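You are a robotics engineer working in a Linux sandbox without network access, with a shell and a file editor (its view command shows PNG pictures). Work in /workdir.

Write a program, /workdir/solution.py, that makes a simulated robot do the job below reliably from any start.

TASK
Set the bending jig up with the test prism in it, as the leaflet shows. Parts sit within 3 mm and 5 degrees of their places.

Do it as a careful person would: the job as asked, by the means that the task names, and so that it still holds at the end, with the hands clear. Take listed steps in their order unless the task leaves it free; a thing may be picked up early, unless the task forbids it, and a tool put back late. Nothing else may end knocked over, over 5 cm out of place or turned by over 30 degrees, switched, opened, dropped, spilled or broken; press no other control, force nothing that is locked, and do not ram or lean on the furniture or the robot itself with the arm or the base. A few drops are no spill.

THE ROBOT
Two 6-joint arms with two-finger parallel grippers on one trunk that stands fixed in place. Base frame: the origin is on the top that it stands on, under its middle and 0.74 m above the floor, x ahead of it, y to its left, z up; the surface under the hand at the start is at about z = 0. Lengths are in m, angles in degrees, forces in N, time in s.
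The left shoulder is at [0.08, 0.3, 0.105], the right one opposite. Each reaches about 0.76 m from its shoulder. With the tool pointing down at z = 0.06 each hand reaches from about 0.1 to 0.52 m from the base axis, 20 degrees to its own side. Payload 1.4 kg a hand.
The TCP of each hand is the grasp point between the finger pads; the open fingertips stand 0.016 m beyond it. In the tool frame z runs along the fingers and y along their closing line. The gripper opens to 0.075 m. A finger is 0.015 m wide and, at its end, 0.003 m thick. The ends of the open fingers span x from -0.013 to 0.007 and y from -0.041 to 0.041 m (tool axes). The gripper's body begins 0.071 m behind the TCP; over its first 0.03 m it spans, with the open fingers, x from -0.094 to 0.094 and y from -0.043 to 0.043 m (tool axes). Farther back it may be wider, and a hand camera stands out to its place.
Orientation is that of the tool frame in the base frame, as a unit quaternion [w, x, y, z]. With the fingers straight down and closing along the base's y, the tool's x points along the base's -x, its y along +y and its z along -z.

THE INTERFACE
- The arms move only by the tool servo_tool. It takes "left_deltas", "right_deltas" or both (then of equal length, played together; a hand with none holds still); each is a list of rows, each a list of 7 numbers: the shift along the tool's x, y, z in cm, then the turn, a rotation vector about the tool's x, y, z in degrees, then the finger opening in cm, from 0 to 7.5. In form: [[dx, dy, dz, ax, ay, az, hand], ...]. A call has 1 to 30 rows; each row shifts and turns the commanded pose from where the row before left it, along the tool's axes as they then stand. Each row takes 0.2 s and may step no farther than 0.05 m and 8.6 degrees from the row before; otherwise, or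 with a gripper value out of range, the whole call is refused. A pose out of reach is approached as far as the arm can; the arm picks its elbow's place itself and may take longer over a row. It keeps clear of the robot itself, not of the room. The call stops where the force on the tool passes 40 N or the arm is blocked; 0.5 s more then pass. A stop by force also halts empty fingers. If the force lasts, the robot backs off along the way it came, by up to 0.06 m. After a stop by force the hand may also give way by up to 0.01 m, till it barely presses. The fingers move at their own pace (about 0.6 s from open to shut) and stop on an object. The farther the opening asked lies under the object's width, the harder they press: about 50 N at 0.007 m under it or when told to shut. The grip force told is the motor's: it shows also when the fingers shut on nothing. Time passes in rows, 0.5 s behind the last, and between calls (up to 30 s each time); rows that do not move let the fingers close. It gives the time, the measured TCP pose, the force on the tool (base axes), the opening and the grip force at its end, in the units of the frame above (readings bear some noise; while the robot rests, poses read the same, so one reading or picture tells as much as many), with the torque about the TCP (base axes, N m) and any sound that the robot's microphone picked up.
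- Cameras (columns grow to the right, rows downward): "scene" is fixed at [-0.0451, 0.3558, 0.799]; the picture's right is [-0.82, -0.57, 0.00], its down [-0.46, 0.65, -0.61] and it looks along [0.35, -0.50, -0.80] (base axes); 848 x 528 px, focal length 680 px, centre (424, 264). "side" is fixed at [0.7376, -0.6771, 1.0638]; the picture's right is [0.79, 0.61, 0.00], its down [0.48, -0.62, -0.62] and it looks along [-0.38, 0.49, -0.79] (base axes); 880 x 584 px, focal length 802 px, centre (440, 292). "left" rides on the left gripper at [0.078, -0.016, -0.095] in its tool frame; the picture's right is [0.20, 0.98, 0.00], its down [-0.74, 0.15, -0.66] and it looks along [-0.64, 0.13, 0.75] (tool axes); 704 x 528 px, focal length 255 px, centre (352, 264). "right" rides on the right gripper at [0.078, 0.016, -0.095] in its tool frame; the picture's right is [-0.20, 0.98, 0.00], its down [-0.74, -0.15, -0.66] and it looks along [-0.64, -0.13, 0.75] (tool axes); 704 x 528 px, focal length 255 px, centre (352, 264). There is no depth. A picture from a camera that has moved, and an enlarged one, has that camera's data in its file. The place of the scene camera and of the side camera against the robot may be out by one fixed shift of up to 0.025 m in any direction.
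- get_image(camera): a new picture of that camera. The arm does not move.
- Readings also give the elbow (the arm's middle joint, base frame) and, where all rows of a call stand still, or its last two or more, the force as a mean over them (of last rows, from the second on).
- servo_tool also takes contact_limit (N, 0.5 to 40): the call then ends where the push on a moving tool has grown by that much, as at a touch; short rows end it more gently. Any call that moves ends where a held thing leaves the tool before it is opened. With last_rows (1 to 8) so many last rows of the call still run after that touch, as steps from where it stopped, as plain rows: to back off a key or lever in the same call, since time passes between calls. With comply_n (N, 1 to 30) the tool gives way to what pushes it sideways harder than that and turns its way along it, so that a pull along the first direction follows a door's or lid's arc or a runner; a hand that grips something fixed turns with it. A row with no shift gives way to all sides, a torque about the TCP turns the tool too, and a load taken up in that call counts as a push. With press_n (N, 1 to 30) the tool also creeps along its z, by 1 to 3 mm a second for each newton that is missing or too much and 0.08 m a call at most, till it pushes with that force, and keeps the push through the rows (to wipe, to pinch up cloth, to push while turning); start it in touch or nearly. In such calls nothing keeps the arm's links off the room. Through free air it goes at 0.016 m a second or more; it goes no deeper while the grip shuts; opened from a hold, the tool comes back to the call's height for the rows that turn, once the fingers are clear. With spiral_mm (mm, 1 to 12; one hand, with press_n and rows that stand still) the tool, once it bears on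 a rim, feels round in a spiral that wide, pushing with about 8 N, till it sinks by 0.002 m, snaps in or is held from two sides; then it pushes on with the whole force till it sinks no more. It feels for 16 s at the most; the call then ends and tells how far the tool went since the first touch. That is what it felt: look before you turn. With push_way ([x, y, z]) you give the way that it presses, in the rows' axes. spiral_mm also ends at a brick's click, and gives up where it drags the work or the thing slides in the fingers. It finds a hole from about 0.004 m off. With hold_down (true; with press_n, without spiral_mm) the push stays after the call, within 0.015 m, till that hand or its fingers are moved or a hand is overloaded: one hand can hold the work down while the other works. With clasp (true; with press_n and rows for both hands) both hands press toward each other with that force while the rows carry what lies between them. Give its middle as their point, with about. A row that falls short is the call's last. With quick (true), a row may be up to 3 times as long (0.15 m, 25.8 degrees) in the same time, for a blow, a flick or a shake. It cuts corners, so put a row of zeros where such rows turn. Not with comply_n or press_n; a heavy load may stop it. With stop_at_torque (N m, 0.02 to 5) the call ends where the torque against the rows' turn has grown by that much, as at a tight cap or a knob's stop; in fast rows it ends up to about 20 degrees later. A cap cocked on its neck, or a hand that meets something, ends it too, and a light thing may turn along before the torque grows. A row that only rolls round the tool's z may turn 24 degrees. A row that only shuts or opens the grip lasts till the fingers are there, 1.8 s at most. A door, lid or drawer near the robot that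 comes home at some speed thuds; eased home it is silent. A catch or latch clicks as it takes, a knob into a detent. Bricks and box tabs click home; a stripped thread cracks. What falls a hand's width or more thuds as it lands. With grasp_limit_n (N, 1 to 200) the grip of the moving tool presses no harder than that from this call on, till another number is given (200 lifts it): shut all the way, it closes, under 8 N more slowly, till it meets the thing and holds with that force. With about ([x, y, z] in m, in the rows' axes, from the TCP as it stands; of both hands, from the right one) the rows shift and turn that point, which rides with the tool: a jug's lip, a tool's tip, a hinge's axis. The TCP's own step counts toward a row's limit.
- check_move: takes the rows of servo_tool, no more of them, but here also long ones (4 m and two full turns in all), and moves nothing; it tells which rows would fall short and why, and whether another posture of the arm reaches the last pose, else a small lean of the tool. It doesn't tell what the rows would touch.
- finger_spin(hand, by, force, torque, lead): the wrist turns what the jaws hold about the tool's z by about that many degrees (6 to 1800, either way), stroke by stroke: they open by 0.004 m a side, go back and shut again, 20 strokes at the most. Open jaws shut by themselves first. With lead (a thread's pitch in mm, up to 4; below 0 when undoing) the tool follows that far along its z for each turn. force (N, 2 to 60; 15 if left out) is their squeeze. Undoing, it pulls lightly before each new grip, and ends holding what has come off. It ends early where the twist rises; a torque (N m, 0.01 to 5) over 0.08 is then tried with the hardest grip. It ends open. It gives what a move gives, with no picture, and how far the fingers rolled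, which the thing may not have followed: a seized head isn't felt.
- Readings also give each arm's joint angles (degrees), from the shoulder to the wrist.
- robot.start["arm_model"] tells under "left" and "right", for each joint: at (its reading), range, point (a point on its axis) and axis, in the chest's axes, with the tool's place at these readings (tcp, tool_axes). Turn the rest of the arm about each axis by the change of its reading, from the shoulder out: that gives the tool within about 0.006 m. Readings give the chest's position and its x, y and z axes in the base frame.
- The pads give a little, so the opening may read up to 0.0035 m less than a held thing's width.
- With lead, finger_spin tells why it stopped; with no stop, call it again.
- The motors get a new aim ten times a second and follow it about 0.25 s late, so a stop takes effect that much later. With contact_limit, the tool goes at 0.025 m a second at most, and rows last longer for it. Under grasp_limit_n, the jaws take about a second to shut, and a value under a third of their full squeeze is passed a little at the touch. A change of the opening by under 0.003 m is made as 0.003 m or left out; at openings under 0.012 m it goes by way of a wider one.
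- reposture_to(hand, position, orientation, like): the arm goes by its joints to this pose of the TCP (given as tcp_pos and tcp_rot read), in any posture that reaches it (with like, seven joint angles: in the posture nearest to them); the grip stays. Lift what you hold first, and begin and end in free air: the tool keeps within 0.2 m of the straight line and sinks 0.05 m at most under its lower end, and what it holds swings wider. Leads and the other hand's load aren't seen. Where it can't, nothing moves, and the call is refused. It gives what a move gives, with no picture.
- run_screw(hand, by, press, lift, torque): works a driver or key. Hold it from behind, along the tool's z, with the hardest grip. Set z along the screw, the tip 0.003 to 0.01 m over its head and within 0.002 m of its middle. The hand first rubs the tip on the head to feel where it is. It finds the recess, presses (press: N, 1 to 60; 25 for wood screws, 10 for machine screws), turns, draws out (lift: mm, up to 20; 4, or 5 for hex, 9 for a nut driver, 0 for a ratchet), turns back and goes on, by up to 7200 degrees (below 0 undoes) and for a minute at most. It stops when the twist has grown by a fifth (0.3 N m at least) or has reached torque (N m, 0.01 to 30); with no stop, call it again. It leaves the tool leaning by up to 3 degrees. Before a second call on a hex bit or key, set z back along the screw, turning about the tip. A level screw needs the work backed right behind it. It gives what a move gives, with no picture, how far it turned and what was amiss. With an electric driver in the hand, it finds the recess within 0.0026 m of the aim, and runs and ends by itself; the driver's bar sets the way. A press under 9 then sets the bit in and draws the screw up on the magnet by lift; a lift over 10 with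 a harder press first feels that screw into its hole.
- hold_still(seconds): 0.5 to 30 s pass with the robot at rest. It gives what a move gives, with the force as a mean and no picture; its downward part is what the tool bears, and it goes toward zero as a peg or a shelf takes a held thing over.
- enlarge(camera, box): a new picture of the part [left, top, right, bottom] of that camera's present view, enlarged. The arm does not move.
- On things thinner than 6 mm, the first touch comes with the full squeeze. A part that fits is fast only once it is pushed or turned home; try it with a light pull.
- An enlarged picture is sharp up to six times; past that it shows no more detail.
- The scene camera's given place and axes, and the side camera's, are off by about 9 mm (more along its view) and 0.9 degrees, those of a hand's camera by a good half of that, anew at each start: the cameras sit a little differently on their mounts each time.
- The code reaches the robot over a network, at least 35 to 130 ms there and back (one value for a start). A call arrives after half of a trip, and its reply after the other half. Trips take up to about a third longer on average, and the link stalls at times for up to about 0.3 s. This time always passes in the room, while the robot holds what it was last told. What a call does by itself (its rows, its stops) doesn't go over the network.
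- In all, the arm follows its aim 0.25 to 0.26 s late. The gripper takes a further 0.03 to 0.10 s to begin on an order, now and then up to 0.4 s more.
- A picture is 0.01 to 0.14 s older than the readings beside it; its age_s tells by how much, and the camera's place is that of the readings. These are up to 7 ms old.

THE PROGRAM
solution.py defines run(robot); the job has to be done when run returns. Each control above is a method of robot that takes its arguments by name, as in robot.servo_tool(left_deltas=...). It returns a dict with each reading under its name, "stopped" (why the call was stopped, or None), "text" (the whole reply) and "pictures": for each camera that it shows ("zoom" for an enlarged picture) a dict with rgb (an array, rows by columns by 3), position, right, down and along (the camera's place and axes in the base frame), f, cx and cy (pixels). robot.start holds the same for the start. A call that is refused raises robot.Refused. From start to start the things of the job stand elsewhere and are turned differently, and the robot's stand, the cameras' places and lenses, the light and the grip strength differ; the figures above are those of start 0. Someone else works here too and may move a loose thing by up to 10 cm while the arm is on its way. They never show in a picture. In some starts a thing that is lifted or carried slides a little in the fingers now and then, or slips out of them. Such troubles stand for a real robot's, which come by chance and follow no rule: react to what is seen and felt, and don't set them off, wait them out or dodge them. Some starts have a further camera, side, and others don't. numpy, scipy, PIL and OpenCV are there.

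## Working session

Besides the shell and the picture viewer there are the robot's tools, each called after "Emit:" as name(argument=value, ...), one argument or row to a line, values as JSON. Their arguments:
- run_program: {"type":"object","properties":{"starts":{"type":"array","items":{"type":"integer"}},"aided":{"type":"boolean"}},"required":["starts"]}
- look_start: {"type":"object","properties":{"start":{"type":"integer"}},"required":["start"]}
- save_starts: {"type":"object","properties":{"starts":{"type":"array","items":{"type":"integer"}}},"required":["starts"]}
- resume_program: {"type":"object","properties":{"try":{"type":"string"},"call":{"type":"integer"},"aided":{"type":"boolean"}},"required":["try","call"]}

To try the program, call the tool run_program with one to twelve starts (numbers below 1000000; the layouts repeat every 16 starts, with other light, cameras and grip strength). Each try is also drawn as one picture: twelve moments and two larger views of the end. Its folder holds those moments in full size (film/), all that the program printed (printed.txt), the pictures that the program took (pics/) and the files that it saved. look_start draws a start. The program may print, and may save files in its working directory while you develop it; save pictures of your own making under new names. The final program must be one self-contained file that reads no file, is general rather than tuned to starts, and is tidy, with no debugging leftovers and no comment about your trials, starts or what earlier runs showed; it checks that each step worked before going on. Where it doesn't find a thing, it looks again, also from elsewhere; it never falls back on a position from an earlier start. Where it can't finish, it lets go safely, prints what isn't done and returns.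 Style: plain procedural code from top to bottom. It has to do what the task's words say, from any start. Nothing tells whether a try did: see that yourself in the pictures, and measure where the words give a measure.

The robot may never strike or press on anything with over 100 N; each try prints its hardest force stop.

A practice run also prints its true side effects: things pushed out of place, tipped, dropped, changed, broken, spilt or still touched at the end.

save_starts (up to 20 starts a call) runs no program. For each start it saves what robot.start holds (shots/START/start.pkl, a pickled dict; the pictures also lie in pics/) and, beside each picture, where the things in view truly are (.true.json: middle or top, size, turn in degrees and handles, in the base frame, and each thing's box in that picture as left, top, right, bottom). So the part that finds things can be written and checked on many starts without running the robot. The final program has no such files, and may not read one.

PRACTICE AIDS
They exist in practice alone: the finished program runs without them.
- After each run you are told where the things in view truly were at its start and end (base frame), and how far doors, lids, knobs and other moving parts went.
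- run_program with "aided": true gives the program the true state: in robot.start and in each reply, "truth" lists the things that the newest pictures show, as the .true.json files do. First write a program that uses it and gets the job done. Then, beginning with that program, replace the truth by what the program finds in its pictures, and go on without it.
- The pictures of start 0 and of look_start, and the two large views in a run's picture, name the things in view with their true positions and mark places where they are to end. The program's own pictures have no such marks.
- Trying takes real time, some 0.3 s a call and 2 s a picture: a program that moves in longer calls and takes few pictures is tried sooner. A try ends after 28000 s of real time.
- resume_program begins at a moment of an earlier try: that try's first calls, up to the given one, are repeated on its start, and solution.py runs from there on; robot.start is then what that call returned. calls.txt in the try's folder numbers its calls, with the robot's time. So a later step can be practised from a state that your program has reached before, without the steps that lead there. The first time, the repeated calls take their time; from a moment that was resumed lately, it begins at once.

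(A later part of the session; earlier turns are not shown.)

View /workdir/runs/041_start248/film.png

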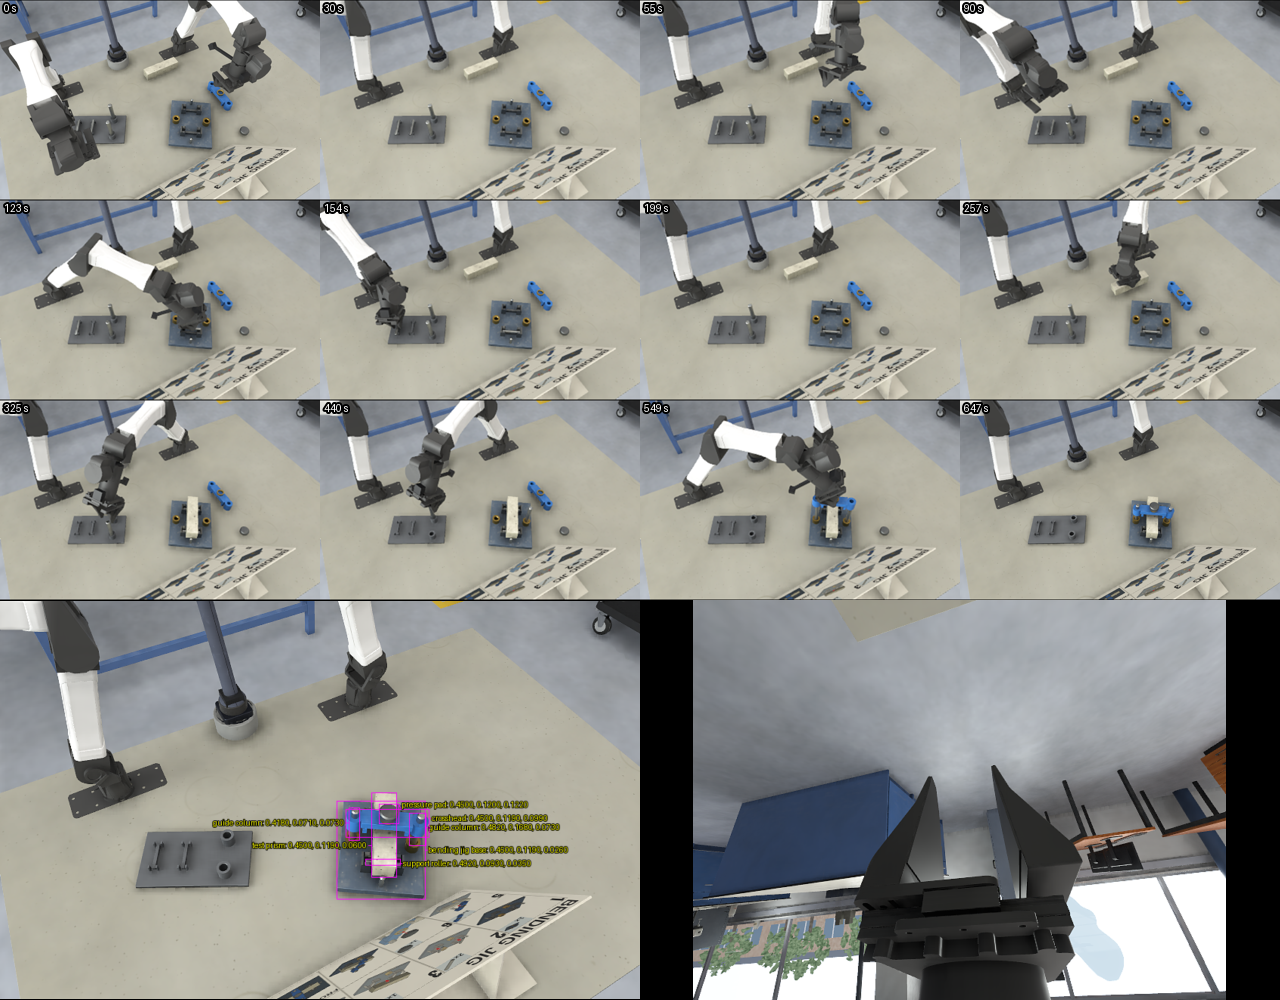

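Emit:
run_program(
  starts=[250,251,252,253,254,255,256,257,258,259],
  aided=false,
)

```text
start 250: the program ran to its end; ended at 421 s after 201 calls; force stops 0; side effects: none; picture: runs/042_start250/film.png
truly, at the start (base frame, m): bending jig base middle [0.398, -0.096, 0.026], turned 4.0 degrees; support roller middle [0.465, -0.375, 0.021], turned -66.0 degrees; guide column middle [0.401, -0.317, 0.063], turned -68.0 degrees; support roller middle [0.488, -0.425, 0.021], turned -65.0 degrees; guide column middle [0.463, -0.288, 0.063], turned -65.0 degrees; test prism middle [0.234, 0.153, 0.02], turned -141.0 degrees; crosshead middle [0.432, 0.108, 0.019], turned -88.0 degrees; pressure pad middle [0.569, 0.319, 0.011], turned 170.0 degrees; jig parts board middle [0.457, -0.357, 0.016], turned -65.0 degrees; leaflet middle [0.73, -0.08, 0.133], turned -90.0 degrees
truly, at the end (base frame, m): bending jig base middle [0.398, -0.096, 0.026], turned 4.0 degrees; support roller middle [0.447, -0.092, 0.035], turned 4.0 degrees; guide column middle [0.403, -0.154, 0.073], turned -39.0 degrees; support roller middle [0.348, -0.099, 0.035], turned 4.0 degrees; guide column middle [0.393, -0.038, 0.073], turned -26.0 degrees; test prism middle [0.397, -0.095, 0.06], turned -176.0 degrees; crosshead middle [0.398, -0.095, 0.099], turned 4.0 degrees; pressure pad middle [0.398, -0.096, 0.122], turned 107.0 degrees
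Trying again, as the roller 2 has slid in the fingers.
Trying again, as the pad is not where it should be.
The jig is set up.

start 251: the program ran to its end; ended at 423 s after 186 calls; force stops 0; side effects: none; picture: runs/042_start251/film.png
truly, at the start (base frame, m): bending jig base middle [0.256, 0.097, 0.026], turned 124.0 degrees; support roller middle [0.333, -0.238, 0.021], turned -114.0 degrees; guide column middle [0.334, -0.15, 0.063], turned -114.0 degrees; support roller middle [0.31, -0.288, 0.021], turned -114.0 degrees; guide column middle [0.398, -0.179, 0.063], turned -114.0 degrees; test prism middle [0.317, 0.41, 0.02], turned 109.0 degrees; crosshead middle [0.498, 0.473, 0.019], turned -136.0 degrees; pressure pad middle [0.451, 0.351, 0.011], turned 108.0 degrees; jig parts board middle [0.341, -0.219, 0.016], turned -114.0 degrees; leaflet middle [0.724, 0.005, 0.133], turned -91.0 degrees
truly, at the end (base frame, m): bending jig base middle [0.256, 0.097, 0.026], turned 123.0 degrees; support roller middle [0.228, 0.139, 0.035], turned -57.0 degrees; guide column middle [0.208, 0.065, 0.073], turned -66.0 degrees; support roller middle [0.283, 0.055, 0.035], turned -57.0 degrees; guide column middle [0.305, 0.129, 0.073], turned -67.0 degrees; test prism middle [0.256, 0.097, 0.06], turned -57.0 degrees; crosshead middle [0.257, 0.098, 0.099], turned -56.0 degrees; pressure pad middle [0.257, 0.098, 0.122], turned 50.0 degrees
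The jig is set up.

start 252: the program ran to its end; ended at 504 s after 225 calls; force stops 0; side effects: none; picture: runs/042_start252/film.png
truly, at the start (base frame, m): bending jig base middle [0.277, -0.011, 0.026], turned 178.0 degrees; support roller middle [0.485, -0.192, 0.021], turned -87.0 degrees; guide column middle [0.447, -0.114, 0.063], turned -87.0 degrees; support roller middle [0.488, -0.247, 0.021], turned -87.0 degrees; guide column middle [0.517, -0.111, 0.063], turned -87.0 degrees; test prism middle [0.207, 0.24, 0.02], turned 141.0 degrees; crosshead middle [0.416, 0.203, 0.019], turned -25.0 degrees; pressure pad middle [0.219, 0.132, 0.011], turned 162.0 degrees; jig parts board middle [0.485, -0.172, 0.016], turned -87.0 degrees; leaflet middle [0.698, 0.061, 0.133], turned -83.0 degrees
truly, at the end (base frame, m): bending jig base middle [0.277, -0.011, 0.026], turned 178.0 degrees; support roller middle [0.327, -0.012, 0.035], turned -2.0 degrees; guide column middle [0.275, -0.069, 0.073], turned -72.0 degrees; support roller middle [0.226, -0.009, 0.035], turned -2.0 degrees; guide column middle [0.279, 0.047, 0.073], turned -51.0 degrees; test prism middle [0.278, -0.012, 0.06], turned 178.0 degrees; crosshead middle [0.277, -0.011, 0.099], turned 178.0 degrees; pressure pad middle [0.277, -0.01, 0.122], turned 133.0 degrees
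The jig is set up.

start 253: the program ran to its end; ended at 451 s after 197 calls; force stops 0; side effects: none; picture: runs/042_start253/film.png
truly, at the start (base frame, m): bending jig base middle [0.215, 0.036, 0.026], turned -19.0 degrees; support roller middle [0.265, -0.259, 0.021], turned -105.0 degrees; guide column middle [0.252, -0.173, 0.063], turned -105.0 degrees; support roller middle [0.251, -0.312, 0.021], turned -105.0 degrees; guide column middle [0.32, -0.191, 0.063], turned -105.0 degrees; test prism middle [0.426, 0.283, 0.02], turned -179.0 degrees; crosshead middle [0.386, 0.051, 0.019], turned 167.0 degrees; pressure pad middle [0.462, 0.095, 0.011], turned 167.0 degrees; jig parts board middle [0.27, -0.24, 0.016], turned -105.0 degrees; leaflet middle [0.662, 0.115, 0.133], turned -79.0 degrees
truly, at the end (base frame, m): bending jig base middle [0.215, 0.036, 0.026], turned -19.0 degrees; support roller middle [0.262, 0.02, 0.035], turned -20.0 degrees; guide column middle [0.196, -0.019, 0.073], turned -69.0 degrees; support roller middle [0.168, 0.053, 0.035], turned -20.0 degrees; guide column middle [0.234, 0.091, 0.073], turned -64.0 degrees; test prism middle [0.215, 0.036, 0.06], turned 161.0 degrees; crosshead middle [0.215, 0.036, 0.099], turned 161.0 degrees; pressure pad middle [0.215, 0.037, 0.122], turned 93.0 degrees; jig parts board middle [0.27, -0.24, 0.016], turned -105.0 degrees
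Trying again, as the crosshead has slid in the fingers.
The jig is set up.

start 254: the program ran to its end; ended at 442 s after 193 calls; force stops 0; side effects: none; picture: runs/042_start254/film.png
truly, at the start (base frame, m): bending jig base middle [0.357, 0.037, 0.026], turned -130.0 degrees; support roller middle [0.35, -0.299, 0.021], turned -75.0 degrees; guide column middle [0.296, -0.231, 0.063], turned -75.0 degrees; support roller middle [0.364, -0.352, 0.021], turned -75.0 degrees; guide column middle [0.364, -0.213, 0.063], turned -75.0 degrees; test prism middle [0.349, 0.329, 0.02], turned 109.0 degrees; crosshead middle [0.536, 0.075, 0.019], turned -179.0 degrees; pressure pad middle [0.555, 0.282, 0.011], turned 122.0 degrees; jig parts board middle [0.345, -0.28, 0.016], turned -75.0 degrees; leaflet middle [0.711, 0.083, 0.133], turned -86.0 degrees
truly, at the end (base frame, m): bending jig base middle [0.357, 0.037, 0.026], turned -130.0 degrees; support roller middle [0.389, 0.076, 0.035], turned -130.0 degrees; guide column middle [0.313, 0.074, 0.073], turned -40.0 degrees; support roller middle [0.325, -0.001, 0.035], turned -130.0 degrees; guide column middle [0.401, -0.001, 0.073], turned -50.0 degrees; test prism middle [0.358, 0.038, 0.06], turned -130.0 degrees; crosshead middle [0.358, 0.037, 0.099], turned -130.0 degrees; pressure pad middle [0.358, 0.036, 0.122], turned 95.0 degrees
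The jig is set up.

start 255: the program ran to its end; ended at 440 s after 193 calls; force stops 0; side effects: none; picture: runs/042_start255/film.png
truly, at the start (base frame, m): bending jig base middle [0.252, 0.073, 0.026], turned 136.0 degrees; support roller middle [0.319, -0.216, 0.021], turned -105.0 degrees; guide column middle [0.306, -0.13, 0.063], turned -105.0 degrees; support roller middle [0.306, -0.269, 0.021], turned -105.0 degrees; guide column middle [0.373, -0.147, 0.063], turned -105.0 degrees; test prism middle [0.436, 0.133, 0.02], turned 101.0 degrees; crosshead middle [0.448, 0.294, 0.019], turned -113.0 degrees; pressure pad middle [0.363, 0.468, 0.011], turned -11.0 degrees; jig parts board middle [0.324, -0.196, 0.016], turned -105.0 degrees; leaflet middle [0.695, 0.182, 0.133], turned -81.0 degrees
truly, at the end (base frame, m): bending jig base middle [0.252, 0.073, 0.026], turned 136.0 degrees; support roller middle [0.215, 0.108, 0.035], turned -44.0 degrees; guide column middle [0.212, 0.031, 0.073], turned -74.0 degrees; support roller middle [0.289, 0.039, 0.035], turned -44.0 degrees; guide column middle [0.292, 0.115, 0.073], turned -64.0 degrees; test prism middle [0.253, 0.074, 0.06], turned 136.0 degrees; crosshead middle [0.252, 0.073, 0.099], turned 136.0 degrees; pressure pad middle [0.253, 0.073, 0.122], turned -99.0 degrees
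The jig is set up.

start 256: the program ran to its end; ended at 435 s after 192 calls; force stops 0; side effects: none; picture: runs/042_start256/film.png
truly, at the start (base frame, m): bending jig base middle [0.227, -0.064, 0.026], turned 105.0 degrees; support roller middle [0.241, -0.365, 0.021], turned -124.0 degrees; guide column middle [0.257, -0.279, 0.063], turned -124.0 degrees; support roller middle [0.21, -0.41, 0.021], turned -124.0 degrees; guide column middle [0.315, -0.318, 0.063], turned -124.0 degrees; test prism middle [0.389, 0.035, 0.02], turned 74.0 degrees; crosshead middle [0.493, 0.097, 0.019], turned 174.0 degrees; pressure pad middle [0.205, 0.231, 0.011], turned 174.0 degrees; jig parts board middle [0.252, -0.348, 0.016], turned -124.0 degrees; leaflet middle [0.676, -0.071, 0.133], turned -91.0 degrees
truly, at the end (base frame, m): bending jig base middle [0.227, -0.064, 0.026], turned 105.0 degrees; support roller middle [0.215, -0.015, 0.035], turned -75.0 degrees; guide column middle [0.171, -0.079, 0.073], turned -65.0 degrees; support roller middle [0.24, -0.112, 0.035], turned -76.0 degrees; guide column middle [0.283, -0.049, 0.073], turned -76.0 degrees; test prism middle [0.226, -0.064, 0.06], turned 105.0 degrees; crosshead middle [0.227, -0.064, 0.099], turned 105.0 degrees; pressure pad middle [0.227, -0.064, 0.122], turned 159.0 degrees; jig parts board middle [0.252, -0.348, 0.016], turned -124.0 degrees
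Trying again, as the pad is not where it should be.
The jig is set up.

start 257: the program ran to its end; ended at 450 s after 194 calls; force stops 0; side effects: none; picture: runs/042_start257/film.png
truly, at the start (base frame, m): bending jig base middle [0.342, -0.003, 0.026], turned 30.0 degrees; support roller middle [0.425, -0.31, 0.021], turned -114.0 degrees; guide column middle [0.426, -0.223, 0.063], turned -114.0 degrees; support roller middle [0.403, -0.361, 0.021], turned -114.0 degrees; guide column middle [0.49, -0.251, 0.063], turned -114.0 degrees; test prism middle [0.356, 0.369, 0.02], turned 127.0 degrees; crosshead middle [0.503, 0.256, 0.019], turned 177.0 degrees; pressure pad middle [0.15, 0.08, 0.011], turned 132.0 degrees; jig parts board middle [0.434, -0.292, 0.016], turned -114.0 degrees; leaflet middle [0.694, -0.032, 0.133], turned -88.0 degrees
truly, at the end (base frame, m): bending jig base middle [0.342, -0.003, 0.026], turned 30.0 degrees; support roller middle [0.386, 0.022, 0.035], turned 30.0 degrees; guide column middle [0.371, -0.053, 0.073], turned -90.0 degrees; support roller middle [0.298, -0.028, 0.035], turned 29.0 degrees; guide column middle [0.314, 0.047, 0.073], turned -60.0 degrees; test prism middle [0.342, -0.003, 0.06], turned -152.0 degrees; crosshead middle [0.343, -0.003, 0.099], turned -150.0 degrees; pressure pad middle [0.343, -0.003, 0.122], turned 147.0 degrees
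The jig is set up.

start 258: the program ran to its end; ended at 446 s after 200 calls; force stops 0; side effects: none; picture: runs/042_start258/film.png
truly, at the start (base frame, m): bending jig base middle [0.345, 0.016, 0.026], turned -21.0 degrees; support roller middle [0.49, -0.319, 0.021], turned -92.0 degrees; guide column middle [0.458, -0.238, 0.063], turned -92.0 degrees; support roller middle [0.488, -0.374, 0.021], turned -92.0 degrees; guide column middle [0.528, -0.241, 0.063], turned -92.0 degrees; test prism middle [0.342, 0.309, 0.02], turned 0.0 degrees; crosshead middle [0.4, 0.207, 0.019], turned 101.0 degrees; pressure pad middle [0.531, 0.28, 0.011], turned 21.0 degrees; jig parts board middle [0.491, -0.299, 0.016], turned -92.0 degrees; leaflet middle [0.7, -0.005, 0.133], turned -89.0 degrees
truly, at the end (base frame, m): bending jig base middle [0.345, 0.016, 0.026], turned -21.0 degrees; support roller middle [0.391, -0.001, 0.035], turned -21.0 degrees; guide column middle [0.324, -0.038, 0.073], turned -51.0 degrees; support roller middle [0.298, 0.034, 0.035], turned -21.0 degrees; guide column middle [0.365, 0.07, 0.073], turned -51.0 degrees; test prism middle [0.346, 0.017, 0.06], turned -21.0 degrees; crosshead middle [0.345, 0.016, 0.099], turned -21.0 degrees; pressure pad middle [0.345, 0.016, 0.122], turned -67.0 degrees
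The jig is set up.

start 259: the program ran to its end; ended at 535 s after 244 calls; force stops 0; side effects: none; picture: runs/042_start259/film.png
truly, at the start (base frame, m): bending jig base middle [0.323, -0.036, 0.026], turned -68.0 degrees; support roller middle [0.426, -0.378, 0.021], turned -102.0 degrees; guide column middle [0.408, -0.292, 0.063], turned -102.0 degrees; support roller middle [0.415, -0.432, 0.021], turned -102.0 degrees; guide column middle [0.477, -0.307, 0.063], turned -102.0 degrees; test prism middle [0.284, 0.299, 0.02], turned 31.0 degrees; crosshead middle [0.472, 0.345, 0.019], turned 119.0 degrees; pressure pad middle [0.582, 0.196, 0.011], turned 105.0 degrees; jig parts board middle [0.43, -0.358, 0.016], turned -102.0 degrees; leaflet middle [0.649, -0.137, 0.133], turned -95.0 degrees
truly, at the end (base frame, m): bending jig base middle [0.323, -0.036, 0.026], turned -68.0 degrees; support roller middle [0.304, 0.011, 0.035], turned -68.0 degrees; guide column middle [0.269, -0.058, 0.073], turned -58.0 degrees; support roller middle [0.342, -0.082, 0.035], turned -68.0 degrees; guide column middle [0.376, -0.014, 0.073], turned -58.0 degrees; test prism middle [0.323, -0.035, 0.06], turned -68.0 degrees; crosshead middle [0.322, -0.036, 0.099], turned 112.0 degrees; pressure pad middle [0.323, -0.035, 0.122], turned 72.0 degrees
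Trying again, as the right arm was stopped: stopped in row 8 (right hand): the held thing left the tool; the commanded pose is now the measured one.
Trying again, as the prism is not where it should be.
The jig is set up.
```

```bash
cd /workdir; cat > /tmp/chk.py <<'E'
import numpy as np
# base, rollers, columns, prism, crosshead, pad: (x, y, turn) at the end
D={250:[(.398,-.096,4),(.447,-.092,4),(.348,-.099,4),(.403,-.154),(.393,-.038),(.397,-.095,-176),(.398,-.095,4),(.398,-.096)],
251:[(.256,.097,123),(.228,.139,-57),(.283,.055,-57),(.208,.065),(.305,.129),(.256,.097,-57),(.257,.098,-56),(.257,.098)],
252:[(.277,-.011,178),(.327,-.012,-2),(.226,-.009,-2),(.275,-.069),(.279,.047),(.278,-.012,178),(.277,-.011,178),(.277,-.010)],
253:[(.215,.036,-19),(.262,.020,-20),(.168,.053,-20),(.196,-.019),(.234,.091),(.215,.036,161),(.215,.036,161),(.215,.037)],
254:[(.357,.037,-130),(.389,.076,-130),(.325,-.001,-130),(.313,.074),(.401,-.001),(.358,.038,-130),(.358,.037,-130),(.358,.036)],
255:[(.252,.073,136),(.215,.108,-44),(.289,.039,-44),(.212,.031),(.292,.115),(.253,.074,136),(.252,.073,136),(.253,.073)],
256:[(.227,-.064,105),(.215,-.015,-75),(.240,-.112,-76),(.171,-.079),(.283,-.049),(.226,-.064,105),(.227,-.064,105),(.227,-.064)],
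257:[(.342,-.003,30),(.386,.022,30),(.298,-.028,29),(.371,-.053),(.314,.047),(.342,-.003,-152),(.343,-.003,-150),(.343,-.003)],
258:[(.345,.016,-21),(.391,-.001,-21),(.298,.034,-21),(.324,-.038),(.365,.070),(.346,.017,-21),(.345,.016,-21),(.345,.016)],
259:[(.323,-.036,-68),(.304,.011,-68),(.342,-.082,-68),(.269,-.058),(.376,-.014),(.323,-.035,-68),(.322,-.036,112),(.323,-.035)]}
for s,(b,*ps) in D.items():
    a=np.radians(b[2]);R=np.array([[np.cos(a),np.sin(a)],[-np.sin(a),np.cos(a)]])
    goals=[(.05,0)]*2+[(0,.058)]*2+[(0,0)]*3
    d=[np.linalg.norm(np.abs(R@(np.array(p[:2])-b[:2]))-g)*1e3 for p,g in zip(ps,goals)]
    t=[abs((p[2]-b[2]+90)%180-90) for p in ps if len(p)>2]
    print(s,'worst mm %.1f'%max(d),'worst deg',max(t))
E
python /tmp/chk.py; cmp solution.py dev/final_041.py && echo unchanged; grep -n "left the tool" runs/042_start259/calls.txt | head -3; sed -n 1,5p runs/042_start259/calls.txt | cut -c1-200
```

```text
250 worst mm 1.4 worst deg 0
251 worst mm 1.4 worst deg 1
252 worst mm 1.4 worst deg 0
253 worst mm 1.0 worst deg 1
254 worst mm 1.4 worst deg 0
255 worst mm 1.4 worst deg 0
256 worst mm 1.2 worst deg 1
257 worst mm 1.0 worst deg 2
258 worst mm 1.4 worst deg 0
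259 worst mm 1.0 worst deg 0
unchanged
1 3.2 s servo_tool
2 3.3 s enlarge
3 3.5 s get_image
4 3.9 s get_image
5 4.0 s get_image
```

View /workdir/runs/042_start259/film.png

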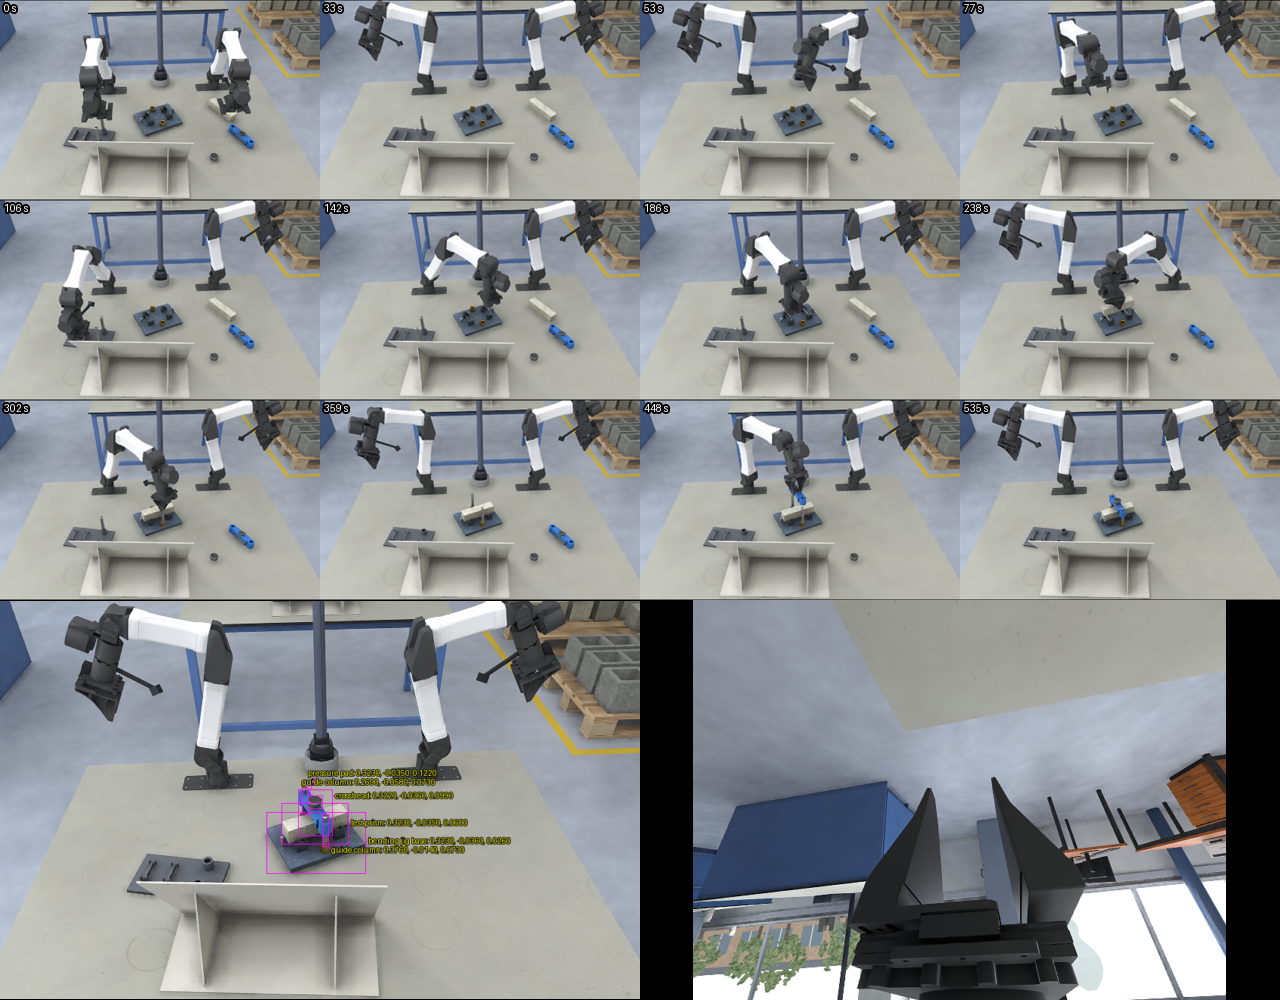

